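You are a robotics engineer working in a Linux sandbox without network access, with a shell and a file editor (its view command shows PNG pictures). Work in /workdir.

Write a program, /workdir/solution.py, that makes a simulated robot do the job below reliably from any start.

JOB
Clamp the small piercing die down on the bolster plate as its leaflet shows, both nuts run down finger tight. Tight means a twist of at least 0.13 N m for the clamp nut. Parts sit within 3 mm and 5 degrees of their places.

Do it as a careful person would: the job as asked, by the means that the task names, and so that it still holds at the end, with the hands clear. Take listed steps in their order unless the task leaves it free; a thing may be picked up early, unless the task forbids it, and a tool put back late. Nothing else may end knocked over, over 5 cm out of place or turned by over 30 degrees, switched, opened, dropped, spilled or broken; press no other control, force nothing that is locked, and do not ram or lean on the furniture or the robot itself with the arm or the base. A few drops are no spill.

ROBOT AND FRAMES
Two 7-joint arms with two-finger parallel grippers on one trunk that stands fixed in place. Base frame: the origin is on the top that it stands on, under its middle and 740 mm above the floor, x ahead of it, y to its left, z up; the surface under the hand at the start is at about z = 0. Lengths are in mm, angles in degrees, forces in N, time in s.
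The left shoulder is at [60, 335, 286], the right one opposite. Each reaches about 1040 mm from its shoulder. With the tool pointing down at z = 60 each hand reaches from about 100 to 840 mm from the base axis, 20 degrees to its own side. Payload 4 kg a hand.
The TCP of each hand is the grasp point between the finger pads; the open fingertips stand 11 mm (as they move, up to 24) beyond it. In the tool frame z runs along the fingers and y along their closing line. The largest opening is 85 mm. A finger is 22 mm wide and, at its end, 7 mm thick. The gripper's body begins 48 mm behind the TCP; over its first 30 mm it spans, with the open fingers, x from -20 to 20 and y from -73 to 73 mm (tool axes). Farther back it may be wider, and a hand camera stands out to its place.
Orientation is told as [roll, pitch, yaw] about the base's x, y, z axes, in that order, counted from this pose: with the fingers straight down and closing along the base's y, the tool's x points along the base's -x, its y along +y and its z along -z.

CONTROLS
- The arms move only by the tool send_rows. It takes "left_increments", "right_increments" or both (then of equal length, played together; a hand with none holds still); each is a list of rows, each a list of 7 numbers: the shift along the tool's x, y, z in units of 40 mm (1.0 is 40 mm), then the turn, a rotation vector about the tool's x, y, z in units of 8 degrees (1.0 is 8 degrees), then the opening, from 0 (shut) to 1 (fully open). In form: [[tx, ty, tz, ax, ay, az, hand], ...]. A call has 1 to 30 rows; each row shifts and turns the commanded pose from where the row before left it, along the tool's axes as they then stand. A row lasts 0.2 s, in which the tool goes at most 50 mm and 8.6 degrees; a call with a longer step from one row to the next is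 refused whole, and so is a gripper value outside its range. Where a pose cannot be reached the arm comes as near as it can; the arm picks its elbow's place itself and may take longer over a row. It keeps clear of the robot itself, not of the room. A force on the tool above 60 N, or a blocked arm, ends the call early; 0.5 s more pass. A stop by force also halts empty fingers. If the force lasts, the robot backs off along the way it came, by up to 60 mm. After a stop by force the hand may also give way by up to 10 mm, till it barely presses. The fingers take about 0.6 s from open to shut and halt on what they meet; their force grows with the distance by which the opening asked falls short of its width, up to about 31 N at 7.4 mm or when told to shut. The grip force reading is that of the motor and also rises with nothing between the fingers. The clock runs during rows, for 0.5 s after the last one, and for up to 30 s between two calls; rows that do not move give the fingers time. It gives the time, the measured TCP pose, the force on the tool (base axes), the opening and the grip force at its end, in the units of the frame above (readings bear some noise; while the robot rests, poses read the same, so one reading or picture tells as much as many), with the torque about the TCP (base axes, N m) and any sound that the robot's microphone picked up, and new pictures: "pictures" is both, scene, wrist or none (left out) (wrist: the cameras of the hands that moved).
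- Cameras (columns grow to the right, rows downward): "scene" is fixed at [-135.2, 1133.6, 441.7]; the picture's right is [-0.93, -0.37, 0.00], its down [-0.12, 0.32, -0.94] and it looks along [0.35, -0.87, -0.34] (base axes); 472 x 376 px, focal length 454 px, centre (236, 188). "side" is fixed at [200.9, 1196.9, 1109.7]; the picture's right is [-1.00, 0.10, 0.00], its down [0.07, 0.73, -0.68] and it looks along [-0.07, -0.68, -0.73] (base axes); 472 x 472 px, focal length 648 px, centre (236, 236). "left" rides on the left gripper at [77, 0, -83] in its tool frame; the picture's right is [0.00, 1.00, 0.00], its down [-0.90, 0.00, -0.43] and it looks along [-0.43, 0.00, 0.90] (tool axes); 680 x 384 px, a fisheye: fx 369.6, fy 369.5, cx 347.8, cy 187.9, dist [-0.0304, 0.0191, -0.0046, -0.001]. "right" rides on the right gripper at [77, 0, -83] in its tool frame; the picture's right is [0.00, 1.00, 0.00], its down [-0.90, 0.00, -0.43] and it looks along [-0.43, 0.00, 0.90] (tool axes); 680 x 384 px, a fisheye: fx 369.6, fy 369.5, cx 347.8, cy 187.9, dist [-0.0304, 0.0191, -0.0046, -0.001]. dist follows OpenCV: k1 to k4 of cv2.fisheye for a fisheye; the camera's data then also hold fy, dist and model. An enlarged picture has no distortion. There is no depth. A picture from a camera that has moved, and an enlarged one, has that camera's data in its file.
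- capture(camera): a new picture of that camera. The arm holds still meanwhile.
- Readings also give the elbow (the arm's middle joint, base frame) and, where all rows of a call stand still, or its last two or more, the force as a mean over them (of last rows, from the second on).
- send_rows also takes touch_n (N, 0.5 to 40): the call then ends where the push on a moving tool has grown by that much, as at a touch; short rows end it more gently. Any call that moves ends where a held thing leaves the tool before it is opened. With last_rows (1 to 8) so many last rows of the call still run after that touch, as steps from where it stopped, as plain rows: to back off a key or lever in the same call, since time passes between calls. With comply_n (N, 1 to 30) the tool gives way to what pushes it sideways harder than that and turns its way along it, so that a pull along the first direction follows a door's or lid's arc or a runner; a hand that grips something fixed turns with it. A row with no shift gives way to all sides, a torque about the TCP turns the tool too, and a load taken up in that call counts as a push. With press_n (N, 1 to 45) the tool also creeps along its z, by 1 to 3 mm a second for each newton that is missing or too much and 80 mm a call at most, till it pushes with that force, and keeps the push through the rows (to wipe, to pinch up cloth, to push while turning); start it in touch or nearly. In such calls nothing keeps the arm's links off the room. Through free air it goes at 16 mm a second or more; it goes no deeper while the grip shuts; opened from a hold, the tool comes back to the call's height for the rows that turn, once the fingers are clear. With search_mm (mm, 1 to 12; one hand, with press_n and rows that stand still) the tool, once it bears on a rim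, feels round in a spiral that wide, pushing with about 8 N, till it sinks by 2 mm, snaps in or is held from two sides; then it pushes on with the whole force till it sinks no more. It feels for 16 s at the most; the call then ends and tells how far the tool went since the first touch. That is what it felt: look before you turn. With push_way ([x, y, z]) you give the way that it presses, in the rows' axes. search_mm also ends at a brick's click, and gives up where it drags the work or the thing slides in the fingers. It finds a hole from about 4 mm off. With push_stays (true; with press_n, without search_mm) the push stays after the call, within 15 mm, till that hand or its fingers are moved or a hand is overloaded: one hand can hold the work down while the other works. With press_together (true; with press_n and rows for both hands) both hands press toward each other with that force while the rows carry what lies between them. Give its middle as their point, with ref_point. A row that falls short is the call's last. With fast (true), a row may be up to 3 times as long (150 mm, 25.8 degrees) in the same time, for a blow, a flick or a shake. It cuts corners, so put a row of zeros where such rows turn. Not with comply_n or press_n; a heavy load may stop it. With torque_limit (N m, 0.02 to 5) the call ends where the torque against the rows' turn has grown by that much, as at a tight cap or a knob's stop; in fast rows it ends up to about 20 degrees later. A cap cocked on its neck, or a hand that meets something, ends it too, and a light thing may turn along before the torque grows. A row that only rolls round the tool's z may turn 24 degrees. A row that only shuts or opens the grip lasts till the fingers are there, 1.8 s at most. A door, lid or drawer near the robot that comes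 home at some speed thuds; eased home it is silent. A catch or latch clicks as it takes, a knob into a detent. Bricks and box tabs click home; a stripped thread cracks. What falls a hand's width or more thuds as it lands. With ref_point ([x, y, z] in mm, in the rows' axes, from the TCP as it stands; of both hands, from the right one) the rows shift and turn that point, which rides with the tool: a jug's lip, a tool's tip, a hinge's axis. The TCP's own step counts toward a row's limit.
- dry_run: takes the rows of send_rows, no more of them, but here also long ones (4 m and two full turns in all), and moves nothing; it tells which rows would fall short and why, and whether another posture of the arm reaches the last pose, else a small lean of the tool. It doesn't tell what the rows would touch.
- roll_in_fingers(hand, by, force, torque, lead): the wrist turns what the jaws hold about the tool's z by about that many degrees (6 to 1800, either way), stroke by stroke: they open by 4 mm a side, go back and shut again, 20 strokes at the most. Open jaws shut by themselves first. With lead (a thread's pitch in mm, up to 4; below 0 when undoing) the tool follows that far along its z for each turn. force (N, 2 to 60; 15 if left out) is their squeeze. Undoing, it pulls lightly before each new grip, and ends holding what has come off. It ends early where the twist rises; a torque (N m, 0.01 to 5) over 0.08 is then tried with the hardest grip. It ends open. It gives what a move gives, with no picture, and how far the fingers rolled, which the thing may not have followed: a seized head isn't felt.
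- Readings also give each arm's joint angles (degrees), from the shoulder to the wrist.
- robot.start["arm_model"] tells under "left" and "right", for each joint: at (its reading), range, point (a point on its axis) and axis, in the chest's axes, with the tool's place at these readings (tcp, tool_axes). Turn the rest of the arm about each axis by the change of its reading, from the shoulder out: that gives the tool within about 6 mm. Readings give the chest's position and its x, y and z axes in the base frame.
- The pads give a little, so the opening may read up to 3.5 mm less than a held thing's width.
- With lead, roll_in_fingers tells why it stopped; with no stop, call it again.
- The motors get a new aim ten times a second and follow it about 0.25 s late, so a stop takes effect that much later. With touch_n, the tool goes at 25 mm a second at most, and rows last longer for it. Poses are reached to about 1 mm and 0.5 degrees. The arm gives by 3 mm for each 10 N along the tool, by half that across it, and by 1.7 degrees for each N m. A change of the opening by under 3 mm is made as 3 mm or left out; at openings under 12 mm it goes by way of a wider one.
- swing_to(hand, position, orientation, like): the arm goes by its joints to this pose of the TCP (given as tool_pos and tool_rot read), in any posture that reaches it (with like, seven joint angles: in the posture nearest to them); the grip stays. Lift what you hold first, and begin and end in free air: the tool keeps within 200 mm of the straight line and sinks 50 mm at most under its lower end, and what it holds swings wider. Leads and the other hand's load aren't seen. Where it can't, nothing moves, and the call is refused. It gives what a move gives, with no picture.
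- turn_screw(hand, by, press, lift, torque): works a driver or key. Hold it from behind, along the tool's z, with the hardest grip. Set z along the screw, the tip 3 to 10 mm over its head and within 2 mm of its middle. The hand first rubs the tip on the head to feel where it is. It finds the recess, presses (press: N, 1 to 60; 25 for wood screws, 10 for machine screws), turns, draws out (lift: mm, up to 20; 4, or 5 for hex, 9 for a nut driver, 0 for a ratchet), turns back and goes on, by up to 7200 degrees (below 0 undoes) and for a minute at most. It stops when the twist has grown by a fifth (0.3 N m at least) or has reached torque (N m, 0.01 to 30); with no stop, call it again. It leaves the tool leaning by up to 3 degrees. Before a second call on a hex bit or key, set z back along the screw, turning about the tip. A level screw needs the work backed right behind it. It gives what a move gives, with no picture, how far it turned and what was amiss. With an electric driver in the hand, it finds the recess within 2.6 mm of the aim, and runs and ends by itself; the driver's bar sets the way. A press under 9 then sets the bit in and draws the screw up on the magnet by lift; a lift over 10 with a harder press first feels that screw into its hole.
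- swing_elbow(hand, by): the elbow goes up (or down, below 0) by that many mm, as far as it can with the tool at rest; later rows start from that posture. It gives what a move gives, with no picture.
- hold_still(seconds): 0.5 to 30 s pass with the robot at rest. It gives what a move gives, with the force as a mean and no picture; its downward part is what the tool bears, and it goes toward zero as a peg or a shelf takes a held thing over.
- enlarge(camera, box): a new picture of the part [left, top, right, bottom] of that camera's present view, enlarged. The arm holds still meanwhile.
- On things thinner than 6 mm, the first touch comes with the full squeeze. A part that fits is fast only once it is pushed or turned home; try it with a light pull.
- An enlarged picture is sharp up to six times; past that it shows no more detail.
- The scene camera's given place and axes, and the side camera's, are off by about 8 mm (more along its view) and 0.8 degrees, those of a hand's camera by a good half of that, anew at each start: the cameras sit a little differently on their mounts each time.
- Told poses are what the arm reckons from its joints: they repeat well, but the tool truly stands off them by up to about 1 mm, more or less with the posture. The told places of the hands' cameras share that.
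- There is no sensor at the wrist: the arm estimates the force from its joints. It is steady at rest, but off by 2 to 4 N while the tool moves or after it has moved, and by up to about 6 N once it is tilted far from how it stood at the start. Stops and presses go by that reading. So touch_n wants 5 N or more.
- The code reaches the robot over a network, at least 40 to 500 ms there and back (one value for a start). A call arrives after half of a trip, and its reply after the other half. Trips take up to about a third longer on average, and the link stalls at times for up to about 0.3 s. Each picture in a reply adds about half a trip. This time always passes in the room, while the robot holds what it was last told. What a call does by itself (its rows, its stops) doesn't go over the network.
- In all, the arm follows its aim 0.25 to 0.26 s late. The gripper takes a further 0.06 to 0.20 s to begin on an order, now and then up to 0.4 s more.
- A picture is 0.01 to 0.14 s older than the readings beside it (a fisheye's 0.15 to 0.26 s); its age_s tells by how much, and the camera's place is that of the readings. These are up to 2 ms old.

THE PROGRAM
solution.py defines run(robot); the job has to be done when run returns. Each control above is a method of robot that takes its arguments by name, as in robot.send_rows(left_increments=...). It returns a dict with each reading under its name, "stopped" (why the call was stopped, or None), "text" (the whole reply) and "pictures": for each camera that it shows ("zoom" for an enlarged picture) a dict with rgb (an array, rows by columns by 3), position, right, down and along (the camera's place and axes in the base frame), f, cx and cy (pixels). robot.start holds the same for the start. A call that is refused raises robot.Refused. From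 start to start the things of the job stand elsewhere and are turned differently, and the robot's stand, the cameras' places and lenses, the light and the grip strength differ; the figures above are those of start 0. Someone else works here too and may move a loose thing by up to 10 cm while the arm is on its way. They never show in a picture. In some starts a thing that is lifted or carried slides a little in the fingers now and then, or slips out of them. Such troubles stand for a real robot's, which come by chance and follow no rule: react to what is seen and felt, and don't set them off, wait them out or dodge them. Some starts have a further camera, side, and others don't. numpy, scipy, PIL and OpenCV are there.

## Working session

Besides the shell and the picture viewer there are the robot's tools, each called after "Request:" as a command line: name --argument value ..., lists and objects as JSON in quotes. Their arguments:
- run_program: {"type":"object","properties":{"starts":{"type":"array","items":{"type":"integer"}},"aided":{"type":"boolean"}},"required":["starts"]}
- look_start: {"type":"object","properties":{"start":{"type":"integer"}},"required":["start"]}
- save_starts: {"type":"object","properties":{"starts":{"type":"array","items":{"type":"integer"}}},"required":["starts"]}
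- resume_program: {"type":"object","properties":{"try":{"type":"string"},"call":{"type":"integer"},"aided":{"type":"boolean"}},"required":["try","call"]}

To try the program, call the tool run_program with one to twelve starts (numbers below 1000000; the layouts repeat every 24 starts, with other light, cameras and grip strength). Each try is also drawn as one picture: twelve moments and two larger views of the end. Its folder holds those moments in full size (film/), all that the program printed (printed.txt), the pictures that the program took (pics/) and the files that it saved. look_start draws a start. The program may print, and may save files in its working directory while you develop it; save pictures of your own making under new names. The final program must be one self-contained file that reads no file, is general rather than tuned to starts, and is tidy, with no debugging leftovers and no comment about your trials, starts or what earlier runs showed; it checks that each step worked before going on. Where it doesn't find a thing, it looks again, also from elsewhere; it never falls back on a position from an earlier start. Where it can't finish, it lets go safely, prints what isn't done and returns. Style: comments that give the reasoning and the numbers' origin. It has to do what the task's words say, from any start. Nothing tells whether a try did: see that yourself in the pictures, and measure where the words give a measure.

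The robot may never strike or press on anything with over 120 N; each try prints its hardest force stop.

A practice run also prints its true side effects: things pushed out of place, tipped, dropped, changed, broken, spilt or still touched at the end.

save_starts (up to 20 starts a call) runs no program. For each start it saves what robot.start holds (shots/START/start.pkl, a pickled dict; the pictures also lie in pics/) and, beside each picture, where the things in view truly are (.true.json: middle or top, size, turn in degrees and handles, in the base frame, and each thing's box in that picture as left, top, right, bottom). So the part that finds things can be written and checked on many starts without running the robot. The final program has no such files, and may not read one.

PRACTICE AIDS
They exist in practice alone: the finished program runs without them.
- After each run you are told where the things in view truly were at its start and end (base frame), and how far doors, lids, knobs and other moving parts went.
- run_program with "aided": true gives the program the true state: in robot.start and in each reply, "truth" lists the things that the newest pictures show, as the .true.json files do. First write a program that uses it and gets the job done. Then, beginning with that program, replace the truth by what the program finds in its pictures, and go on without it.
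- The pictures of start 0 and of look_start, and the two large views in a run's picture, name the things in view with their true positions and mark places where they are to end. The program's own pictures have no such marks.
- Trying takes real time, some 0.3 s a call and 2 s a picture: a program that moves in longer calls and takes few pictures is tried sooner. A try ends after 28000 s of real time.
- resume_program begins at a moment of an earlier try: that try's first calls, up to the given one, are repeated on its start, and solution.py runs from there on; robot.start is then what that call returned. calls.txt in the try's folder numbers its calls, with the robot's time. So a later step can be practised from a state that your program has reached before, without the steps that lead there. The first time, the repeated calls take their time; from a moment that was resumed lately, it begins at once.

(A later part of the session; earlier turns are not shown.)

```bash
cd /workdir && cat src/a_geometry.py src/b_shapes.py
```

```text
"""Clamp the piercing die on the bolster plate, in the order of the leaflet.

Everything is found with the hand cameras by fitting the known outlines of the
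parts to edges in the pictures.  Lengths are in mm, angles in degrees, forces
in N; a pose is a 4 x 4 matrix, in the base frame unless said otherwise.
"""
import contextlib
import copy
import itertools

import cv2
import numpy as np
from scipy.spatial.transform import Rotation

inv, norm = np.linalg.inv, np.linalg.norm


class Trouble(Exception):
    """A step has not worked; the message says what was seen or felt."""


# ---------------------------------------------------------------- geometry

def pose(position=(0, 0, 0), rotation=np.eye(3)):
    matrix = np.eye(4)
    matrix[:3, :3], matrix[:3, 3] = rotation, position
    return matrix


def turn(vector):
    return Rotation.from_rotvec(vector, degrees=True).as_matrix()


def turn_vector(rotation):
    return Rotation.from_matrix(rotation[:3, :3]).as_rotvec(degrees=True)


def flat(x=0.0, y=0.0, z=0.0, yaw=0.0):
    return pose((x, y, z), turn([0, 0, yaw]))


def nudge(six):
    """A small change of pose: three shifts and a rotation vector."""
    return pose(six[:3], turn(six[3:6]))


def raised(matrix, height):
    return flat(z=height) @ matrix


def apply(matrix, points):
    return np.asarray(points, float) @ matrix[:3, :3].T + matrix[:3, 3]


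def yaw_of(matrix):
    return np.degrees(np.arctan2(matrix[1, 0], matrix[0, 0]))


def tilt_of(matrix):
    """Angle between the z axis of a pose and the vertical."""
    return np.degrees(np.arccos(min(1.0, abs(matrix[2, 2]))))


def apart(first, second):
    """Distance between two poses as seen from above."""
    return norm(first[:2, 3] - second[:2, 3])


def wrap(angle, period=360.0):
    return (angle + period / 2) % period - period / 2


# Outlines are arrays of rows [x, y, z, tx, ty, tz]: points with their tangents.

def line(start, end, spacing=2.0):
    start, end = np.array(start, float), np.array(end, float)
    length = norm(end - start)
    count = max(1, round(length / spacing))
    points = start + np.outer((np.arange(count) + 0.5) / count, end - start)
    return np.c_[points, np.tile((end - start) / length, (count, 1))]


def arc(x, y, z, radius, first=0.0, last=360.0, spacing=1.2):
    count = round(np.radians(last - first) * radius / spacing)
    angle = np.radians(first + (last - first) * (np.arange(count) + 0.5) / count)
    cos, sin, zero = np.cos(angle), np.sin(angle), np.zeros(count)
    return np.c_[x + radius * cos, y + radius * sin, z + zero, -sin, cos, zero]


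def polygon(corners, z, spacing=2.0):
    return np.vstack([line((*a, z), (*b, z), spacing)
                      for a, b in zip(corners, np.roll(corners, -1, axis=0))])


def uprights(corners, bottom, top, spacing=2.0):
    return np.vstack([line((*corner, bottom), (*corner, top), spacing) for corner in corners])


def wall(corners, bottom, top, chamfer, spacing=2.0):
    """The three edges that a chamfered wall shows from above; corners(inset) gives its outline."""
    return np.vstack([polygon(corners(inset), z, spacing)
                      for inset, z in ((chamfer, top), (0, top - chamfer), (0, bottom + chamfer))])


def rim(x, y, radius, top, chamfer, spacing=1.2):
    """The two edges of a chamfered hole, or of a round top if the chamfer is below 0."""
    return np.vstack([arc(x, y, top, radius + chamfer, spacing=spacing),
                      arc(x, y, top - abs(chamfer), radius, spacing=spacing)])


def oblong(half_x, half_y, cut=0.0):
    """Corners of a rectangle, anticlockwise, with its corners cut off if asked."""
    if not cut:
        return np.array([(half_x, half_y), (-half_x, half_y), (-half_x, -half_y), (half_x, -half_y)])
    half = [(half_x, half_y - cut), (half_x - cut, half_y), (cut - half_x, half_y), (-half_x, half_y - cut)]
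    return np.vstack([half, -np.array(half)])


def regular(radius, sides=16):
    angle = np.radians(np.arange(sides) * 360.0 / sides)
    return radius * np.c_[np.cos(angle), np.sin(angle)]


def prism(corners, bottom, top, at=(0, 0)):
    """A convex upright solid as rows [nx, ny, nz, d]; inside, n . p <= d."""
    corners = np.asarray(corners, float) + at
    side = np.roll(corners, -1, axis=0) - corners
    normals = side[:, ::-1] * [1, -1] / norm(side, axis=1)[:, None]
    walls = np.c_[normals, np.zeros(len(corners)), (normals * corners).sum(axis=1)]
    return np.vstack([walls, [0, 0, 1, top], [0, 0, -1, -bottom]])


def moved_solids(matrix, solids):
    moved = []
    for solid in solids:
        normals = solid[:, :3] @ matrix[:3, :3].T
        moved.append(np.c_[normals, solid[:, 3] + normals @ matrix[:3, 3]])
    return moved


def hidden(points, eye, solids, margin):
    """Which points an eye cannot see for the solids, each grown by the margin."""
    blocked = np.zeros(len(points), bool)
    for solid in solids:
        room = solid[:, 3] + margin - points @ solid[:, :3].T
        rate = (eye - points) @ solid[:, :3].T
        share = room / np.where(abs(rate) < 1e-9, 1e-9, rate)
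        enters = np.where(rate <= -1e-9, share, 0).max(axis=1)
        leaves = np.where(rate > -1e-9, share, 1).min(axis=1)
        blocked |= enters < leaves
    return blocked


# ---------------------------------------------------------------- the things

class Shape:
    """A thing in its own frame: origin under its middle, x along it, z up.

    edges   the outlines that show in a picture; those at the height `level` are searched for
    posts   upright cylinders (x, y, radius, bottom, top), whose outline depends on the eye
    solids  convex bodies that hide what lies behind them
    size    length, width and height
    period  the turn after which it looks the same (0: round)
    hue     the colour of its top, and `paint`, some points that have that colour
    grips   (direction of closing, width there) for each way to take it
    tip     height of the fingertips over its foot in a grip
    """

    def __init__(self, name, size, period, level, edges, solids, paint, hue="grey",
                 posts=(), grips=(), tip=0.0):
        self.name, self.size, self.period, self.level = name, np.array(size, float), period, level
        self.edges, self.solids, self.posts = np.vstack(edges), solids, posts
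        self.hue, self.paint, self.grips, self.tip = hue, paint[:, :3], grips, tip
        self.radius = norm(self.size[:2]) / 2 if period else self.size[0] / 2
        self.height = self.size[2]
        self.middle = np.array([0, 0, self.height / 2])
        self.corners = self.middle + self.size * list(itertools.product((-0.5, 0.5), repeat=3))
        self.part = self

    def outline(self, eye):
        """The edges that an eye at this point of the thing's frame can see."""
        edges = [self.edges]
        for x, y, radius, bottom, top in self.posts:
            away = eye[:2] - (x, y)
            spread = np.arccos(min(1.0, radius / norm(away)))
            for angle in np.arctan2(away[1], away[0]) + np.array([spread, -spread]):
                foot = (x + radius * np.cos(angle), y + radius * np.sin(angle))
                edges.append(line((*foot, bottom), (*foot, top)))
        edges = np.vstack(edges)
        return edges[~hidden(edges[:, :3], eye, self.solids, -0.7)]

    def marks(self, eye):
        """What is searched for in a picture that is laid out at the height `level`."""
        return self.edges[abs(self.edges[:, 2] - self.level) < 0.3]

    def spheres(self, place):
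        """Its top edges as spheres of no size, for keeping the hand clear of it."""
        points = apply(place, self.edges[self.edges[:, 2] > self.level - 2][::2, :3])
        return np.c_[points, np.zeros(len(points))]


class Fallen(Shape):
    """A part that lies on its side, turned a quarter about its x.  Both of its ends are alike,
    so it has two `frames`: its own pose in this one, with its top toward -y and toward +y."""

    def __init__(self, part, upper):
        length, width, height = part.size
        self.frames = [flat(yaw=yaw) @ pose((0, height / 2, width / 2), turn([90, 0, 0])) for yaw in (0, 180)]
        super().__init__(part.name, (length, height, width), 180, (upper + width) / 2,
                         edges=[polygon(oblong(length / 2, height / 2), width)],
                         solids=moved_solids(self.frames[0], part.solids),
                         paint=arc(0, 0, 0.7 * width, width / 4, spacing=3), hue=part.hue,
                         grips=[(0, length), (180, length), (90, height), (270, height)], tip=1.5)
        self.part, self.upper = part, upper

    def outline(self, eye):
        frame = self.frames[int(eye[1] > 0)]
        edges = self.part.outline(apply(inv(frame), eye))
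        return np.c_[apply(frame, edges[:, :3]), edges[:, 3:] @ frame[:3, :3].T]

    def marks(self, eye):
        """Its edges above the height `upper`, cast on that level as the eye sees them."""
        edges = self.outline(eye)
        edges = edges[edges[:, 2] > self.upper]
        rays = edges[:, :3] - eye
        return np.c_[eye + rays * (self.level - eye[2]) / rays[:, 2:], edges[:, 3:] - rays * edges[:, 5:] / rays[:, 2:]]


def hairpin(inset):
    """Corners of a strap: two legs of 10 mm with a slot of 14 mm between them, and the bend at +x."""
    outer, inner = (regular(radius)[np.r_[12:16, 0:5]] + (38, 0) for radius in (17 - inset, 7 + inset))
    end = inset - 55
    return np.vstack([(end, inset - 17), outer, (end, 17 - inset), (end, 7 + inset), inner[::-1], (end, -7 - inset)])


# All sizes are those of the real parts.  Both edges of each chamfer are given: with
# only one, a part seems larger or smaller, and so nearer or farther, than it is.
SIGNS = [(a, b) for a in (1, -1) for b in (1, -1)]
PLATE_TOP, DOWEL_TOP, STUD_TOP = 24.0, 62.0, 101.0
DOWEL_X, DOWEL_Y, STUD_X, RING_X = 36.0, 20.0, 82.0, 140.0
PITCH = 1.75                           # M12 studs

BOLSTER = Shape(
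    "bolster plate", (340, 120, PLATE_TOP), 180, PLATE_TOP,
    edges=[polygon(oblong(169.3, 26.15) + (0, side * 33.15), PLATE_TOP, 4.0) for side in (1, -1)]
    + [arc(a * RING_X, 0, PLATE_TOP, radius, 90 * b - 62, 90 * b + 62, 2.5)
       for a, b in SIGNS for radius in (20.4, 23.55)]
    + [arc(a * DOWEL_X, b * DOWEL_Y, DOWEL_TOP, 2.3) for a, b in SIGNS]
    + [arc(a * STUD_X, 0, STUD_TOP, 4.95) for a in (1, -1)],
    solids=[prism(oblong(168, 58), 0, PLATE_TOP - 2)]
    + [prism(regular(4), PLATE_TOP, DOWEL_TOP - 3, (a * DOWEL_X, b * DOWEL_Y)) for a, b in SIGNS]
    + [prism(regular(6), PLATE_TOP, STUD_TOP - 1, (a * STUD_X, 0)) for a in (1, -1)],
    paint=polygon(oblong(100, 45), PLATE_TOP, 20),
    posts=[(a * DOWEL_X, b * DOWEL_Y, 3.95, PLATE_TOP + 4, DOWEL_TOP - 6) for a, b in SIGNS]
    + [(a * STUD_X, 0, 5.9, PLATE_TOP + 4, STUD_TOP - 3) for a in (1, -1)])

RISER = Shape(
    "riser block", (68, 22, 26), 180, 26,
    edges=[wall(lambda inset: oblong(34 - inset, 11 - inset), 0, 26, 0.5), uprights(oblong(34, 11), 1, 25),
           rim(DOWEL_Y, 0, 4.4, 26, 0.5), rim(-DOWEL_Y, 0, 4.4, 26, 0.5)],
    solids=[prism(oblong(34, 11), 0, 26)], paint=polygon(oblong(30, 7.5), 26, 5),
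    grips=[(90, 22), (270, 22), (0, 68), (180, 68)], tip=4)

DIE = Shape(
    "piercing die", (124, 56, 29), 180, 12,
    edges=[wall(lambda inset: oblong(62 - inset, 28 - inset, 3), 0, 12, 0.5),
           wall(lambda inset: oblong(27 - inset, 25 - inset, 2), 11.5, 29, 0.5), rim(0, 0, 7.8, 29, 0.5)]
    + [rim(a * DOWEL_X, b * DOWEL_Y, 4.4, 12, 0.5) for a, b in SIGNS]
    + [rim(a * 18, b * 16, 3.4, 29, 0.5) for a, b in SIGNS],
    solids=[prism(oblong(62, 28), 0, 12), prism(oblong(27, 25), 0, 29)],
    hue="yellow", paint=np.vstack([arc(x, 0, 12, 8, spacing=4) for x in (50, -50)]),
    grips=[(90, 50), (270, 50), (0, 54), (180, 54)], tip=14)      # by the block, over the shoe

HEEL = Shape(
    "heel block", (36, 36, 38), 0, 37,
    edges=[rim(0, 0, 18, 38, -1), arc(0, 0, 1, 18)],
    solids=[prism(regular(18, 24), 0, 37)], posts=[(0, 0, 18, 3, 35)],
    hue="red", paint=arc(0, 0, 38, 12, spacing=4),
    grips=[(angle, 36) for angle in range(0, 360, 15)], tip=10)

STRAP = Shape(
    "hairpin strap", (110, 34, 12), 360, 12,
    edges=[wall(hairpin, 0, 12, 0.8)],
    solids=[prism(oblong(49, 5), -1, 12, (-6, y)) for y in (12, -12)]
    + [prism(regular(5, 8), -1, 12, at) for at in arc(38, 0, 0, 12, -90, 90, 4)[:, :2]],
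    paint=polygon(oblong(45, 12), 12, 10),
    grips=[(90, 34), (270, 34)], tip=1.5)

WASHER = Shape(
    "clamp washer", (32, 32, 6), 0, 6,
    edges=[rim(0, 0, 16, 6, -0.4), rim(0, 0, 6.5, 6, 0.4, 0.8), arc(0, 0, 0.4, 16)],
    solids=[prism(regular(16, 24), 0, 6)], paint=arc(0, 0, 6, 11, spacing=4),
    grips=[(angle, 32) for angle in range(0, 360, 15)], tip=1)

NUT = Shape(
    "clamp nut", (22, 19, 18), 60, 18,                            # a corner is at +x
    edges=[wall(lambda inset: regular(11 - 1.15 * inset, 6), 0, 18, 1.05, 1.2), rim(0, 0, 6.3, 18, 1.05, 0.8),
           uprights(regular(11, 6), 1, 17, 1.2)],
    solids=[prism(regular(10.97, 6), 0, 16.6)], hue="yellow", paint=arc(0, 0, 18, 8.3, spacing=3),
    # Across the flats, or somewhat askew where there is no room for that.
    grips=[(angle, 21.94 * np.cos(np.radians(wrap(angle, 60)))) for angle in range(0, 360, 10) if angle % 60],
    tip=3)

# These are about as tall as they are wide, and may land on their side if they slip from the fingers.
FALLEN = {RISER: Fallen(RISER, 21), HEEL: Fallen(HEEL, 12), NUT: Fallen(NUT, 8)}

# Each washer lies on a rib of this rest, so that fingers can reach below it.
REST = Shape(
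    "washer rest", (100, 40, 12), 180, 12,
    edges=[polygon(oblong(7, 20) + (x, 0), 12, 1.0) for x in (27, -27)],
    solids=[prism(oblong(7, 20), 0, 12, (x, 0)) for x in (27, -27)], paint=arc(0, 0, 4, 8))
REST_FLOOR, RIB_SPACING = 4.0, 54.0

# The sheet of the job next door overhangs its stand at the height of the hand's knuckles.
BLANK = Shape(
    "trial blank", (185, 120, 41), 180, 41,
    edges=[polygon(oblong(92.5, 60), 41, 4.0)], solids=[prism(oblong(92.5, 60), 0, 41)],
    paint=polygon(oblong(70, 40), 41, 20))

# The leaflet is a folded card.  One half lies on the bench, the other leans back over it from the
# fold, which is its origin.
FACE_TOP = np.array([149.0, 0.0, 265.0])
LEAFLET = Shape(
    "leaflet", (193, 420, 265), 360, 0,
    edges=[line((0, -210, 0), (0, 210, 0), 6)]
    + [line((0, y, 0), np.add(end, (0, y, 0)), 6) for y in (210, -210) for end in (FACE_TOP, (193, 0, 0))],
    solids=moved_solids(nudge((0, 0, 0, 90, 0, 0)), [prism([(0, 0), (4, 0), (153, 265), (149, 265)], -210, 210)]),
    paint=line((0, -200, 0), (0, 200, 0), 40))
```

```bash
cd /workdir && cat src/c_vision.py
```

```text
# ---------------------------------------------------------------- seeing

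# Brightness, red against green and yellow against blue.  The bench is green and the
# steel is not, so the second finds edges where both are equally bright.
OPPONENTS = np.array([[0.58, 1.75, 0.5], [0.58, -1.75, 0.5], [0.58, 0.0, -1.0]], np.float32)


def hue_of(rgb, least=0.33):
    """For each pixel: "red", "yellow" or "grey" (which takes in the green bench)."""
    red, green, blue = np.moveaxis(np.log(rgb + 6), -1, 0)
    # Paint and brass have about twice as much red as blue, or 1.5 times in glare; no colour
    # cast comes near that.  Green goes with the blue in red paint, with the red in the others.
    return np.where(red - blue < least, "grey", np.where(red - green > 1.5 * (green - blue), "red", "yellow"))


class Shot:
    """An enlarged picture (a plain pinhole view) and where the hand stood for it."""

    def __init__(self, picture, tool, mount, fingers):
        self.rgb = picture["rgb"].astype(np.float32)
        # The lens blurs light, not pixel values: only in linear light is an edge where it is steepest.
        self.light = cv2.GaussianBlur((self.rgb / 255) ** 2.2, (0, 0), 1.0) @ OPPONENTS
        self.focal = picture["f"]
        self.centre = np.array([picture["cx"], picture["cy"]]) - 0.5    # counted from pixel middles
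        self.tool, self.mount = tool, mount
        self.screens = moved_solids(tool, fingers)      # whatever is known to block the view

    @property
    def camera(self):
        return self.tool @ self.mount

    def behind(self, solids):
        """The same shot, with more things known to block the view."""
        shot = copy.copy(self)
        shot.screens = self.screens + solids
        return shot

    def pixels(self, seen):
        """Pixels of points given in the camera's frame."""
        return self.centre + self.focal * seen[..., :2] / np.maximum(seen[..., 2:], 1.0)

    def inside(self, pixels, border):
        return ((pixels > border) & (pixels < np.array(self.rgb.shape[1::-1]) - 1 - border)).all(axis=-1)

    def grain(self, point):
        """Millimetres to a pixel at a point."""
        return max(apply(inv(self.camera), point)[2], 60.0) / self.focal

    def plan_view(self, level, low, high, step):
        """The picture laid out on a level plane (rows along y), and where that is valid."""
        x, y = np.meshgrid(np.arange(low[0], high[0], step), np.arange(low[1], high[1], step))
        points = np.dstack([x, y, np.full(x.shape, level)])
        pixels = self.pixels(apply(inv(self.camera), points)).astype(np.float32)
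        blur = max(0.6, 0.45 * step / self.grain(points[len(x) // 2, x.shape[1] // 2]))
        view = cv2.remap(cv2.GaussianBlur(self.rgb, (0, 0), blur), pixels, None, cv2.INTER_LINEAR)
        some = points[::4, ::4]
        free = ~hidden(some.reshape(-1, 3), self.camera[:3, 3], self.screens, 1.5).reshape(some.shape[:2])
        free = np.kron(free, np.ones((4, 4), bool))[:len(x), :x.shape[1]]
        return view, free & self.inside(pixels, 2) & (norm(points - self.camera[:3, 3], axis=2) < 620)

    def hues(self, points):
        """The colour at each point that is in view."""
        pixels = self.pixels(apply(inv(self.camera), points))
        pixels = pixels[self.inside(pixels, 0) & ~hidden(points, self.camera[:3, 3], self.screens, 0)]
        return hue_of(self.rgb[tuple(np.round(pixels[:, ::-1]).astype(int).T)])

    def edges_across(self, pixels, normals, reach):
        """Along each normal: the offset in pixels of the best edge within reach, and its strength."""
        offsets = np.arange(-reach - 1, reach + 1.01, 0.5)
        tangents = normals[:, ::-1] * [1, -1]
        across = pixels[:, None] + normals[:, None] * offsets[:, None]
        profile = np.mean([cv2.remap(self.light, (across + k * tangents[:, None]).astype(np.float32),
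                                     None, cv2.INTER_CUBIC) for k in (-2, 0, 2)], axis=0)
        slope = norm(profile[:, 2:] - profile[:, :-2], axis=2)
        before, middle, after = slope[:, :-2], slope[:, 1:-1], slope[:, 2:]
        # Steps are weighed against the brightness, so that edges in shadow count too.
        peaks = middle * ((middle > before) & (middle >= after)) / (abs(profile[:, 2:-2, 0]) + 0.01) ** 0.75
        offsets = offsets[2:-2]
        best = np.arange(len(peaks)), np.argmax(peaks * np.exp(-(offsets / reach) ** 2), axis=1)
        bend = np.minimum(before[best] - 2 * middle[best] + after[best], -1e-9)
        return offsets[best[1]] + np.clip(0.25 * (before[best] - after[best]) / bend, -0.5, 0.5), peaks[best]


def edge_field(view, valid):
    """Edge directions as doubled angles: unit length at clear edges of either sign, else short.

    Steel shows dark or bright as the glare falls, so only directions can be relied on.
    """
    image = np.log(view + 12) @ OPPONENTS
    dx, dy = (cv2.Sobel(image, cv2.CV_32F, *order) / 8 for order in ((1, 0), (0, 1)))
    field = np.dstack([(dx * dx - dy * dy).sum(axis=2), 2 * (dx * dy).sum(axis=2)])
    power = norm(field, axis=2)
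    valid = cv2.erode(valid.astype(np.uint8), np.ones((3, 3))) > 0
    floor = max(6 * np.median(power[valid]), 4e-4) if valid.any() else 1.0     # well over the grain
    return (field * (valid / (power + floor))[..., None]).astype(np.float32)


def search(shot, shape, low, high, step, floor=0.0, count=4):
    """The best places of a level shape with its middle between two corners: [(score, pose)]."""
    fallen = shape is not shape.part
    pad = int((shape.radius + fallen * shape.height / 3) / step) + 3
    low, high = np.array(low, float), np.array(high, float)
    field = edge_field(*shot.plan_view(floor + shape.level, low - pad * step, high + pad * step, step))
    # Each turn tried moves the far end by at most two grid steps from the one before.
    turns = np.linspace(0, shape.period, int(np.radians(shape.period) * shape.radius / (2 * step)) + 1, False)
    score = np.full(np.array(field.shape[:2]) - 2 * pad, -1.0, np.float32)
    yaws, found = np.zeros_like(score), []
    for yaw in turns:
        marks = shape.marks(apply(inv(flat(*(low + high) / 2, floor, yaw)), shot.camera[:3, 3]))
        points, tangents = apply(flat(yaw=yaw), marks[:, :3]), apply(flat(yaw=yaw), marks[:, 3:])
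        doubled = 2 * np.arctan2(tangents[:, 0], -tangents[:, 1])
        ways = np.c_[np.cos(doubled), np.sin(doubled)]
        # A fallen part shows mostly parallel edges; without their mean, mere stripes do not match it.
        weights = ways - fallen * ways.mean(axis=0)
        template = np.zeros((2 * pad + 1, 2 * pad + 1, 2), np.float32)
        cells = np.clip(np.round(points[:, :2] / step).astype(int), -pad, pad) + pad
        np.add.at(template, (cells[:, 1], cells[:, 0]), weights / (weights * ways).sum())
        match = cv2.matchTemplate(field, template, cv2.TM_CCORR)
        yaws[match > score] = yaw
        score = np.maximum(score, match)
    for _ in range(count):
        row, column = np.unravel_index(np.argmax(score), score.shape)
        found.append((float(score[row, column]), flat(*(low + step * np.array([column, row])), floor,
                                                      yaws[row, column])))
        cv2.circle(score, (int(column), int(row)), int(0.45 * shape.size[1] / step) + 1, -1.0, -1)
    return found


def patches(shot, shape, low, high, step, floor):
    """Places between two corners where a patch of a shape's colour and size shows, however it lies."""
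    view, valid = shot.plan_view(floor + shape.height / 2, low, high, step)
    # The washers' brown rest is nearly yellow, but duller than this.
    _, _, stats, middles = cv2.connectedComponentsWithStats((hue_of(view, 0.5) == shape.hue).astype(np.uint8))
    areas = stats[:, cv2.CC_STAT_AREA] * step ** 2 / (shape.size[0] * shape.size[1])
    return [flat(*(low + step * middle), floor) for middle, area in zip(middles[1:], areas[1:])
            if 0.35 < area < 3 and valid[int(middle[1]), int(middle[0])]]


def align(shots, shape, arrange, spread, reaches):
    """Fit a shape's outline to the edges in some shots.

    arrange(x, shot) gives the poses of thing and camera for the unknowns x, which start
    at zero and are expected within `spread`.  Edges are sought within each of the
    `reaches` (mm) in turn.  Returns x and the share of the outline that found an edge.
    """
    spread = np.array(spread, float)
    x = np.zeros(len(spread))

    def project(x, shot, points):
        thing, camera = arrange(x, shot)
        return shot.pixels(apply(inv(camera) @ thing, points))

    for reach in reaches:
        slopes, misses, scales, tried = [], [], [], 0
        for shot in shots:
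            thing, camera = arrange(x, shot)
            edges = shape.outline(apply(inv(thing), camera[:3, 3]))
            grain = shot.grain(apply(thing, shape.middle))
            span = float(np.ceil(max(2.0, reach / grain)))
            edges = edges[shot.inside(project(x, shot, edges[:, :3]), span + 4)
                          & ~hidden(apply(thing, edges[:, :3]), camera[:3, 3], shot.screens, 0.6)]
            if not len(edges):
                continue
            pixels = project(x, shot, edges[:, :3])
            normals = (project(x, shot, edges[:, :3] + 0.1 * edges[:, 3:]) - pixels)[:, ::-1] * [1, -1]
            normals /= norm(normals, axis=1)[:, None] + 1e-9
            offset, strength = shot.edges_across(pixels, normals, span)
            clear = strength > 0.03
            slope = [((project(x + 0.01 * unit, shot, edges[:, :3]) - pixels) * normals).sum(axis=1) * 100
                     for unit in np.eye(len(x))]
            # An edge is good to half a pixel or half its chamfer, whichever is more.
            noise = max(0.5, 0.25 / grain)
            slopes.append(np.transpose(slope)[clear] / noise)
            misses.append(offset[clear] / noise)
            scales.append(np.full(clear.sum(), max(1.0, span / noise / 3)))
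            tried += len(edges)
        if tried < 12:
            return x, 0.0
        slopes, misses, scales = np.vstack(slopes), np.concatenate(misses), np.concatenate(scales)
        change = np.zeros(len(x))
        for _ in range(6):
            # Outliers fade out, and neighbours err alike, so about eight points count as one.
            weight = 1 / (1 + ((misses - slopes @ change) / scales) ** 2) ** 2 / (8 * scales ** 2)
            change = np.linalg.solve(slopes.T * weight @ slopes + np.diag(spread ** -2.0),
                                     slopes.T * weight @ misses - x / spread ** 2)
        x = x + change
    return x, float((abs(misses - slopes @ change) < 1.8).sum() / tried)


NARROWING = (3, 2, 1.2, 0.8, 0.4)           # down to less than the width of a chamfer


def refine(shots, shape, guess, spread, reaches=NARROWING):
    """The pose of a thing near a guess, and the share of its outline that was seen there."""
    middle = pose(shape.middle)
    x, share = align(shots, shape, lambda x, shot: (guess @ middle @ nudge(x) @ inv(middle), shot.camera),
                     spread, reaches)
    return guess @ middle @ nudge(x) @ inv(middle), share


ON_TABLE = (3, 3, 0.01, 0.01, 0.01, 4)      # spread of a pose that is known to stand level
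AT_ANY_HEIGHT = (3, 3, 6, 0.01, 0.01, 4)    # of one that may have fallen on something
ANYHOW = (4, 4, 6, 8, 8, 4)                 # and of one that may lean on it


def best_fit(shots, shape, guess, spread=ON_TABLE, reaches=NARROWING):
    """Like refine.  A strap's top can be as dull as the bench, and the search then takes its
    lower edges for its upper ones; so it is also tried a little aside, and end for end."""
    guesses = [guess]
    if shape is STRAP:
        guesses = [guess @ flat(x, y, 0, yaw) for yaw in (0, 180)
                   for x, y in ((0, 0), (0, 8), (0, -8), (8, 0), (-8, 0))]
    return max((refine(shots, shape, guess, spread, reaches) for guess in guesses), key=lambda fit: fit[1])


def right_colour(shot, shape, place):
    """Whether a thing there has the shape's colour, and a coloured one ends where it should."""
    own = shot.hues(apply(place, shape.paint))
    if not len(own) or (own == shape.hue).mean() < 0.6:
        return False
    around = shot.hues(apply(place, arc(0, 0, shape.level, 1.6 * shape.radius + 6, spacing=6)[:, :3]))
    return shape.hue == "grey" or (around == shape.hue).sum() < 0.4 * len(around)


def find_leaflet(shots):
    """The pose of the leaflet, found by its fold: a white strip that ends at dark bench."""
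    step, pad = 3.0, np.array([24, 90])
    low, high = np.array([400.0, 0.0]), np.array([620.0, 420.0])
    views = [shot.plan_view(2.0, low - pad * step, high + pad * step, step) for shot in shots]
    white = sum(valid * np.clip(np.log(view.min(axis=2) / 60 + 0.01), 0, 0.8) for view, valid in views)
    white = (white / np.maximum(sum(valid for _, valid in views), 1)).astype(np.float32)
    grid = np.dstack(np.meshgrid(*(step * np.arange(-n, n + 1) for n in pad), 0))
    best = (-np.inf, None)
    for yaw in np.arange(-14, 14.1, 1.0):
        x, y, _ = np.moveaxis(abs(apply(flat(yaw=-yaw), grid) * [1, 1, 0] + [100, 0, 0]), 2, 0)
        behind, before, within = abs(x - 106) < 5, abs(x - 94) < 5, y < LEAFLET.size[1] / 2
        template = (behind & within) * 1.0 - (before & within) - (behind & ~within & (y < 250))
        _, score, _, cell = cv2.minMaxLoc(cv2.matchTemplate(
            white, (template / (behind & within).sum()).astype(np.float32), cv2.TM_CCORR))
        best = max(best, (score, flat(*(low + step * np.array(cell)), 0, yaw)), key=lambda pair: pair[0])
    return refine(shots, LEAFLET, best[1], (3, 8, 0.01, 0.01, 0.3, 1), (12, 9, 7, 5, 4, 3, 2))[0]


def calibrate(shots, guess):
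    """The camera's place on the hand and the bolster's pose, from views of it at several yaws.

    An error of the mount turns with the hand, an error of the bolster's pose does not.
    Returns both and the share of the outline that fits them.
    """
    finds = [search(shot, BOLSTER, guess[:2, 3] - 24, guess[:2, 3] + 24, 2.0, count=1)[0][1] for shot in shots]
    yaw = yaw_of(guess) + np.median([wrap(yaw_of(find) - yaw_of(guess), 180) for find in finds])
    guess = flat(*np.mean(finds, axis=0)[:2, 3], 0, yaw)
    spread = (4, 4, 4, 0.6, 0.6, 0.6) + (3, 3, 0.3, 0.1, 0.1, 1.5)      # the bench top is at z = 0
    x, share = align(shots, BOLSTER, lambda x, shot: (guess @ nudge(x[6:]), shot.tool @ CAMERA @ nudge(x[:6])),
                     spread, (9, 7, 5, 4, 3, 2, 1.2, 0.8))
    return CAMERA @ nudge(x[:6]), guess @ nudge(x[6:]), share
```

```bash
cd /workdir && cat src/d_arm.py src/e_bench.py
```

```text
# ---------------------------------------------------------------- the arms

DOWN = np.diag([-1.0, 1.0, -1.0])      # tool axes at roll, pitch and yaw zero
# The hand camera in the tool frame as the robot tells it; its true place on
# the mount is measured at each start.
CAMERA = pose((77.0, 0.0, -83.8), turn([0, -25.48, 0]) @ turn([0, 0, 90]))
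SHOULDER = {"left": np.array([60.0, 330.0, 286.0]), "right": np.array([60.0, -330.0, 286.0])}
UPPER_ARM, FOREARM, HAND = 420.8, 314.4, 309.5   # from robot.start["arm_model"]
LINK_RADIUS = 48.0
# Shoulder to wrist: 244 mm with the elbow at its stop, 735 mm stretched.
WRIST_RANGE = (256.0, 724.0)
FULL_OPENING = 85.0
TOUCH = 8.0                            # N; the force reading wanders by up to 6 N on the move


def tip_reach(opening):
    """How far the fingertips stand beyond the TCP: they ride on links 57 mm long."""
    def along(width):
        return np.sqrt(57.15 ** 2 - (width / 2 - 5.0) ** 2)
    return 11.3 + along(opening) - along(FULL_OPENING)


def hand_boxes(opening):
    """The hand as boxes [low corner, high corner] in the tool frame; the first six are the fingers."""
    pad, tip = opening / 2, tip_reach(opening)
    finger = [[(-11, pad, tip - 40), (11, pad + 7.5, tip)],
              [(-11, pad, tip - 40), (11, pad + 14, tip - 6)],
              [(-18, pad, tip - 60), (18, pad + 33, tip - 38)]]
    other = [[(low[0], -high[1], low[2]), (high[0], -low[1], high[2])] for low, high in finger]
    links = max(pad + 33, pad / 2 + 52)
    body = [[(-20, -links, tip - 78), (20, links, tip - 56)],
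            [(-20, -70, -104), (20, 70, tip - 76)],
            [(-39, -39, -HAND), (39, 39, -98)],       # palm and wrist
            [(38, -16, -135), (101, 16, -84)],        # camera on its stalk
            [(38, -51, -178), (81, 51, -137)],        # the arm's own camera housing
            [(-56, -16, -130), (-30, 16, -84)]]       # plug housing
    return np.array(finger + other + body, float)


def box_corners(boxes):
    return np.array([corner for box in boxes for corner in itertools.product(*box.T)])


def box_solid(box):
    return np.c_[np.vstack([np.eye(3), -np.eye(3)]), np.r_[box[1], -box[0]]]


def box_gap(boxes, spheres):
    """Least distance between boxes and spheres [x, y, z, radius] given in the same frame."""
    if not len(spheres):
        return np.inf
    centres = spheres[None, :, :3]
    outside = np.maximum(np.maximum(boxes[:, :1] - centres, centres - boxes[:, 1:]), 0)
    return (norm(outside, axis=2) - spheres[:, 3]).min()


def rod(start, end, radius):
    """A rod as a row of spheres."""
    count = int(norm(np.subtract(end, start)) / (0.6 * radius)) + 2
    return np.linspace([*start, radius], [*end, radius], count)


def rod_gap(start, end, spheres):
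    """Least distance between the axis of a rod and spheres."""
    span = end - start
    share = np.clip((spheres[:, :3] - start) @ span / (span @ span), 0, 1)
    return (norm(start + np.outer(share, span) - spheres[:, :3], axis=1) - spheres[:, 3]).min()


def tool_pose(position, yaw, lean=(0, 0, 0)):
    """The tool pointing down, turned by the yaw and then leant by a level rotation vector."""
    return pose(position, turn(lean) @ turn([0, 0, yaw]) @ DOWN)


def yaw_and_lean(tool):
    axis = np.cross([0, 0, -1.0], tool[:3, 2])
    lean = axis / max(norm(axis), 1e-9) * tilt_of(tool)
    return yaw_of(turn(-lean) @ tool[:3, :3] @ DOWN), lean


class Load:
    """A thing in the fingers: its pose in the tool frame, and the opening that it keeps them at."""

    def __init__(self, thing, grip, held, width):
        self.thing, self.shape, self.grip, self.held, self.width = thing, grip.gives, grip, held, width


class Arm:
    """One arm.  Rows are steps from the commanded pose, which is therefore kept in `aim`."""

    def __init__(self, robot, name):
        self.robot, self.name, self.shoulder = robot, name, SHOULDER[name]
        self.reply = robot.start
        self.aim = self.tool
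        self.opening = FULL_OPENING      # as asked; 0 while gripping
        self.mount = CAMERA
        self.load = None

    def reading(self, key):
        return np.array(self.reply[f"{self.name}_{key}"], float)

    @property
    def tool(self):
        rotation = Rotation.from_euler("xyz", self.reading("tool_rot"), degrees=True).as_matrix()
        return pose(self.reading("tool_pos"), rotation @ DOWN)

    @property
    def width(self):
        return float(self.reading("width"))

    def links(self, tool):
        """Elbow and wrist for a pose, with the elbow straight up."""
        wrist = tool[:3, 3] - HAND * tool[:3, 2]
        span = wrist - self.shoulder
        hinge = np.array([-span[1], span[0], 0]) / norm(span[:2])
        lift = np.arccos(min(1.0, (UPPER_ARM ** 2 + span @ span - FOREARM ** 2) / (2 * UPPER_ARM * norm(span))))
        return self.shoulder + turn(-np.degrees(lift) * hinge) @ span * UPPER_ARM / norm(span), wrist

    def strain(self, tool):
        """How near a pose takes the joints to their ends: 0 is easy, inf is out of reach."""
        elbow, wrist = self.links(tool)
        upper, forearm, distance = elbow - self.shoulder, wrist - elbow, norm(wrist - self.shoulder)
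        bend_axis = np.cross(forearm, tool[:3, 2])
        bend = np.degrees(np.arctan2(norm(bend_axis), forearm @ tool[:3, 2]))
        roll = np.degrees(np.arctan2(abs(bend_axis @ tool[:3, 0]), -bend_axis @ tool[:3, 1]))
        # Joints 6 and 7 end at 117 and 175 degrees; a straight wrist is singular, as is one over the shoulder.
        if not (WRIST_RANGE[0] <= distance <= WRIST_RANGE[1] and norm((upper + forearm)[:2]) > 120
                and 15 <= bend <= 110 and roll <= 165 and bend_axis @ np.cross(upper, forearm) > 0):
            return np.inf
        return max(0, 290 - distance, distance - 680) / 40 + max(0, roll - 110) / 50

    def joints(self, tool):
        """The joint angles of that posture: each joint in turn sets one more direction right."""
        model = self.robot.start["arm_model"][self.name]
        axes, points, tool_axes = (np.array(model[key]) for key in ("axis", "point", "tool_axes"))
        elbow, wrist = self.links(tool)
        upper, forearm = elbow - self.shoulder, wrist - elbow
        directions = [(axes[1], np.cross(upper, forearm)), (points[3] - points[1], upper),
                      (axes[3], np.cross(upper, forearm)), (points[5] - points[3], forearm),
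                      (axes[5], np.cross(forearm, tool[:3, 2])), (tool_axes[2], tool[:3, 2]),
                      (tool_axes[1], tool[:3, 1])]
        turned, changes = np.eye(3), []
        for axis, (first, last) in zip(axes, directions):
            axis = turned @ axis
            first, last = np.cross(axis, turned @ first), np.cross(axis, last)
            changes.append(np.degrees(np.arctan2(axis @ np.cross(first, last), first @ last)))
            turned = turn(changes[-1] * axis) @ turned
        return wrap(np.add(model["at"], changes))

    def easy_yaw(self, point):
        """The yaw in the middle of joint 7's range, for a wrist over that point."""
        return np.degrees(np.arctan2(point[1] - self.shoulder[1], point[0] - self.shoulder[0])) - 180

    def wound_yaw(self, tool):
        """Yaw counted so that going from one to another never crosses the stop of joint 7."""
        middle = self.easy_yaw(tool[:2, 3] - HAND * tool[:2, 2])
        return middle + wrap(yaw_and_lean(tool)[0] - middle)

    def steps(self, start, end, stride=36.0, sweep=7.5):
        """Poses from start (left out) to end, so many mm and degrees apart: by default, one row."""
        first, last = self.wound_yaw(start), self.wound_yaw(end)
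        if norm(turn_vector(inv(start) @ end)) < 25 and norm(end[:3, 3] - start[:3, 3]) < 60:
            last = first + wrap(last - first)
        lean, last_lean = yaw_and_lean(start)[1], yaw_and_lean(end)[1]
        shift = end[:3, 3] - start[:3, 3]
        count = int(max(norm(shift) / stride, np.hypot(last - first, norm(last_lean - lean)) / sweep)) + 1
        return [tool_pose(start[:3, 3] + k * shift, first + k * (last - first), lean + k * (last_lean - lean))
                for k in np.arange(1, count + 1) / count]

    def rows(self, path):
        rows = []
        for before, after in zip([self.aim] + path, path):
            step = inv(before) @ after
            rows.append([*map(float, np.r_[step[:3, 3] / 40, turn_vector(step) / 8]),
                         min(1.0, self.opening / FULL_OPENING)])
        return {f"{self.name}_increments": rows}

    def take(self, reply):
        """Note a reply, and whether the load is still there."""
        self.reply = reply
        self.aim = self.tool
        if self.load and (abs(self.width - self.load.width) > 3 or "left the tool" in (reply["stopped"] or "")):
            # Fingers that went on shutting might take hold of something else.
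            load, self.load, self.opening = self.load, None, self.width
            raise Trouble(f"the {load.shape.name} has slipped out of the fingers")

    def play(self, path, **options):
        """Send the poses as rows; returns why the arm stopped, or None."""
        for first in range(0, len(path), 30):
            part = path[first:first + 30]
            self.take(self.robot.send_rows(**self.rows(part), **options))
            error = inv(self.tool) @ part[-1]
            if self.reply["stopped"] or norm(error[:3, 3]) > 10:
                return self.reply["stopped"] or "the arm fell short"
            # In free air most of what is missing is sag, which the next move should make up for;
            # the rest is friction in the joints, which turns with the way they go.
            self.aim = part[-1] if options else self.tool @ nudge(0.3 * np.r_[error[:3, 3], turn_vector(error)])
        return None

    def move(self, goal, stride=36.0, **options):
        return self.play(self.steps(self.aim, goal, stride) + [goal], **options)

    def swing(self, goal):
        """Go to a pose by the joints.  Rows would let the elbow drift round till a joint is at its end."""
        angles = Rotation.from_matrix(goal[:3, :3] @ DOWN).as_euler("xyz", degrees=True)
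        try:
            self.take(self.robot.swing_to(hand=self.name, position=goal[:3, 3].tolist(),
                                          orientation=angles.tolist(), like=self.joints(goal).tolist()))
        except self.robot.Refused as refusal:
            raise Trouble(f"the {self.name} arm cannot go there: {refusal}") from refusal
        if self.reply["stopped"]:
            raise Trouble(f"the {self.name} arm stopped on its way: {self.reply['stopped']}")

    def home_in(self, goal):
        """Small moves till the measured pose is the goal, to the joints' play of 0.3 mm."""
        for _ in range(4):
            error = inv(self.tool) @ goal
            if norm(error[:3, 3]) < 0.3 and norm(turn_vector(error)) < 0.2:
                return
            self.move(goal)

    def lower(self, goal, force=TOUCH, **options):
        """Go to a pose by feel; returns why the arm stopped before it, or None."""
        return self.move(goal, stride=5.0, touch_n=force, **options)

    def feel_for_hole(self):
        """Feel round in a spiral till the load sinks over its posts, and push it down with 10 N."""
        down = [*map(float, -self.aim[2, :3])]
        self.take(self.robot.send_rows(**self.rows([self.aim] * 3), press_n=10, search_mm=4, push_way=down))

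    def can_follow(self, path):
        """The robot's own word on a path: it knows its joints and its body."""
        some = [path[k] for k in np.unique(np.linspace(0, len(path) - 1, 30).astype(int))]
        return not self.robot.dry_run(**self.rows(some)).get(f"{self.name} hand would fall short")

    def set_opening(self, opening):
        self.opening = float(np.clip(opening, 0, FULL_OPENING))
        self.play([self.aim] * 3)

    def fingers(self):
        """The fingers as solids in the tool frame."""
        return [box_solid(box) for box in hand_boxes(self.width)[:6]]

    def look(self, point=None, radius=None):
        """An enlarged picture round a point, or of all that the fingers leave free."""
        box = [70.0, 0.0, 625.0, 270.0]
        if point is not None:
            lens = self.robot.start["pictures"][self.name]
            seen = apply(inv(self.tool @ self.mount), point)
            angle = np.arctan2(norm(seen[:2]), seen[2])          # the fisheye is nearly equidistant
            middle = [lens["cx"], lens["cy"]] + lens["f"] * angle * seen[:2] / max(norm(seen[:2]), 1e-9)
            half = lens["f"] * np.arctan2(radius, norm(seen))
            size = np.array(lens["rgb"].shape[1::-1])
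            middle = np.clip(middle, 20, size - 20)
            box = [*map(float, np.r_[np.maximum(middle - half, 0), np.minimum(middle + half, size)])]
        picture = self.robot.enlarge(camera=self.name, box=box)["pictures"]["zoom"]
        # The camera's axes are told more finely than the tool's angles.
        axes = np.array([picture["right"], picture["down"], picture["along"]]).T @ CAMERA[:3, :3].T
        tool = pose(self.reading("tool_pos"), Rotation.from_matrix(axes).as_matrix())
        return Shot(picture, tool, self.mount, self.fingers())


# ---------------------------------------------------------------- the bench

BENCH = np.array([(-100.0, -360.0), (720.0, 780.0)])    # corners of the part of the bench top that is in reach
# The bolster is bolted to the bench.  Counted from its middle, there stand:
WALL_BEHIND = 385.0                    # the wall
NEXT_JOB = -400.0                      # the things of the next job, from here on to the right
NEXT_LEAFLET = (190.0, -750.0)         # and that job's leaflet
# The robot's camera pole (foot, bracket, leaning tube) and the columns of its arms.
ROBOT_BODY = np.vstack(
    [np.c_[arc(0, 0, 40, 50, spacing=5)[:, :3], np.full(63, 3.0)], rod((0, 0, 40), (0, 0, 80), 36),
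     rod((-5, 0, 100), (-180, 0, 800), 22)]
    + [rod((-120, y, 90), (65, y, 90), 11) for y in (-25, -8, 8, 25)]
    + [rod((*shoulder[:2], 0), (*shoulder[:2], 300), 49) for shoulder in SHOULDER.values()])
PARTS = {DIE: 1, WASHER: 2, HEEL: 2, RISER: 2, STRAP: 2, NUT: 2}
# Heights in the finished stack.
RISER_TOP = PLATE_TOP + RISER.height
SHOE_TOP = RISER_TOP + DIE.level
STRAP_TOP = SHOE_TOP + STRAP.height
WASHER_TOP = STRAP_TOP + WASHER.height
# Grid of the search in a wide view, and the least score that a true find has there.
WIDE_SEARCH = {RISER: (1.5, 0.6), DIE: (2.0, 0.45), HEEL: (1.5, 0.55), STRAP: (2.0, 0.5),
               WASHER: (1.5, 0.65), NUT: (1.0, 0.55), BOLSTER: (3.0, 0.3), BLANK: (3.0, 0.5),
               FALLEN[RISER]: (1.5, 0.55), FALLEN[HEEL]: (2.0, 0.0), FALLEN[NUT]: (1.5, 0.0)}
BY_COLOUR = (FALLEN[HEEL], FALLEN[NUT])                 # from afar, these have too faint an outline
BEYOND_DOUBT = 1.6                     # no false find in wide views has that much support
PATCH = 1.22                           # what a patch counts for: in two views, just short of that


def sightings(shots, shape, floor=0.0, area=BENCH):
    """Where a shape shows in wide views, the best supported place first: [(support, pose)]."""
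    step, least = WIDE_SEARCH[shape]
    finds = []
    for shot in shots:
        low, high = np.maximum(shot.tool[:2, 3] - 330, area[0]), np.minimum(shot.tool[:2, 3] + 330, area[1])
        if (high < low + 20).any():
            continue
        if shape in BY_COLOUR:
            finds += [(PATCH, place) for place in patches(shot, shape, low, high, step, floor)]
        else:
            finds += [(score, place) for score, place in search(shot, shape, low, high, step, floor, 8)
                      if score > least and right_colour(shot, shape, place)]
    finds.sort(key=lambda find: -find[0])
    places = []
    for score, place in finds:
        if all(apart(place, other) > max(16, 0.8 * shape.size[1]) for _, other in places):
            # A print or a reflection does not lie at the same spot in a second view.
            again = [other_score for other_score, other in finds if apart(place, other) < 12]
            places.append((score + 0.3 * sum(again[1:2]), place))
    return sorted(places, key=lambda find: -find[0])


def leaflet_face(place, spacing):
    """The leaning face of a leaflet as touching spheres."""
    half = np.array([0, LEAFLET.size[1] / 2, 0])
    points = np.vstack([np.linspace(middle - half, middle + half, int(2 * half[1] / spacing) + 1)
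                        for middle in np.linspace(0, FACE_TOP, int(norm(FACE_TOP) / spacing) + 1)])
    return np.c_[apply(place, points), np.full(len(points), spacing / 2)]


class Thing:
    """A shape at a pose."""

    def __init__(self, shape, place):
        self.shape, self.place = shape, place
        self.doubtful = False            # so far it has only shown faintly, from afar

    def covers(self, point, margin=0.0):
        return (abs(apply(inv(self.place), point)[:2]) < self.shape.size[:2] / 2 + margin).all()

    def seen_at(self, place, shape):
        """Take a new pose; of those that look alike, the one nearest to the old pose."""
        change = yaw_of(inv(self.place) @ place)
        self.shape, self.doubtful = shape, False
        self.place = place @ flat(yaw=(wrap(change, self.shape.period) if self.shape.period else 0) - change)


class Bench:
    """What is known to stand where."""

    def __init__(self):
        self.bolster = None              # a Thing
        self.leaflet = None              # its pose
        self.others = []                 # Things that are no part of the job
        self.loose, self.mounted = [], []
        self.mirages = []                # Things of wide views that were not there on a close look

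    def things(self):
        return [self.bolster] + self.others + self.loose + self.mounted

    def tall(self):
        """Spheres for all that rises above the carrying height."""
        spheres = [ROBOT_BODY]
        if self.bolster:
            x, y, _ = self.bolster.place[:3, 3]
            spheres += [[[x + WALL_BEHIND + 1e5, 0, 0, 1e5]], leaflet_face(flat(x, y) @ flat(*NEXT_LEAFLET), 30)]
        if self.leaflet is not None:
            spheres.append(leaflet_face(self.leaflet, 10))
        return np.vstack(spheres)

    def spheres(self, without=None):
        """Spheres for everything but one thing."""
        posts = [rod(*apply(self.bolster.place, [(x, y, bottom), (x, y, top + 3 - radius)]), radius)
                 for x, y, radius, bottom, top in BOLSTER.posts]
        # The next job's loose things are under 15 mm tall.
        next_job = [rod((150, y, 0), (600, y, 0), 15) for y in self.bolster.place[1, 3] + NEXT_JOB - np.arange(0, 150, 30)]
        return np.vstack([self.tall()] + posts + next_job
                         + [thing.shape.spheres(thing.place) for thing in self.things() if thing is not without])

    def ground(self, point):
        """Height of the broad surface at a point."""
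        if self.bolster.covers(point):
            return PLATE_TOP
        return REST_FLOOR if self.on_rest(point) else 0.0

    def on_rest(self, point):
        return any(thing.shape is REST and thing.covers(point) for thing in self.others)

    def taken(self, place):
        """Whether something that is known to be there fills the place of a pose."""
        point = place[:3, 3]
        x, y, _ = apply(inv(self.leaflet), point)
        return (x > 0 and abs(y) < LEAFLET.size[1] / 2) or any(
            thing.shape is not REST and thing.covers(point)
            and point[2] < thing.place[2, 3] + thing.shape.level - 3
            for thing in self.things())

    def screens(self, without=None):
        """The solids of everything but one thing."""
        return moved_solids(self.leaflet, LEAFLET.solids) + [
            solid for thing in self.things() if thing is not without and not thing.doubtful
            for solid in moved_solids(thing.place, thing.shape.solids)]

    def missing(self):
        """The parts that are neither mounted nor known to lie somewhere, one entry for each."""
        return [part for part, count in PARTS.items()
                for _ in range(count - sum(thing.shape.part is part for thing in self.things()))]

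    def lose(self, thing):
        """A thing is not where it was thought to be."""
        self.loose.remove(thing)
        if thing.doubtful:
            self.mirages.append(thing)

    def candidates(self, shots, shape, floors):
        """(Support, Thing) for whatever looks like the shape in wide views, lying at one of these heights."""
        corners = apply(self.bolster.place, BOLSTER.corners)[:, :2]
        on_bolster = corners.min(axis=0), corners.max(axis=0)
        on_bench = (BENCH[0, 0], self.bolster.place[1, 3] + NEXT_JOB), BENCH[1]
        found = []
        for floor in floors:
            places = sightings(shots, shape, floor, on_bolster if floor >= PLATE_TOP else on_bench)
            for support, place in [find for find in places if not self.taken(find[1])][:5]:
                place, share = (place, 0.0) if shape in BY_COLOUR else best_fit(shots, shape, place)
                vain = sum(other.shape is shape and apart(place, other.place) < 12 for other in self.mirages)
                found.append((support + share - 0.4 * vain, Thing(shape, place)))
        return found

    def admit(self, found, least):
        """Add those of the candidates that have enough support, as long as their kind is missing."""
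        for support, thing in sorted(found, key=lambda find: -find[0]):
            part = thing.shape.part
            if support > least and part in self.missing() and not any(
                    other.shape.part is part and apart(thing.place, other.place) < 0.8 * part.size[1]
                    for other in self.things()):
                thing.doubtful = support < BEYOND_DOUBT or thing.shape is not part
                self.loose.append(thing)
                note('stock', part.name, thing.shape is not part, support, thing.place[:3, 3], float(yaw_of(thing.place)))

    def take_stock(self, shots, least):
        """Add the missing parts that wide views show with at least that much support."""
        for part in dict.fromkeys(self.missing()):
            # Parts stand on the bench, and washers lie on their rest.
            found = self.candidates(shots, part, [0, REST.height] if part is WASHER else [0])
            self.admit(found, BEYOND_DOUBT)
            if part in self.missing():
                # One that has fallen may lie on the bolster, or on its side, and half hidden.
                views = [shot.behind(self.screens()) for shot in shots]
                found += self.candidates(views, part, [PLATE_TOP, SHOE_TOP, STRAP_TOP])
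                if part in FALLEN:
                    found += self.candidates(views, FALLEN[part], [0, PLATE_TOP, SHOE_TOP])
                self.admit(found, least)
        # The rest shows little of itself, but it lies under the two washers.
        washers = [thing.place[:3, 3] for thing in self.loose if thing.shape is WASHER and thing.place[2, 3] > 6]
        if len(washers) == 2 and abs(norm(washers[1] - washers[0]) - RIB_SPACING) < 5:
            along = washers[1] - washers[0]
            self.others = [thing for thing in self.others if thing.shape is not REST] + [
                Thing(REST, flat(*np.mean(washers, axis=0)[:2], 0, np.degrees(np.arctan2(along[1], along[0]))))]
```

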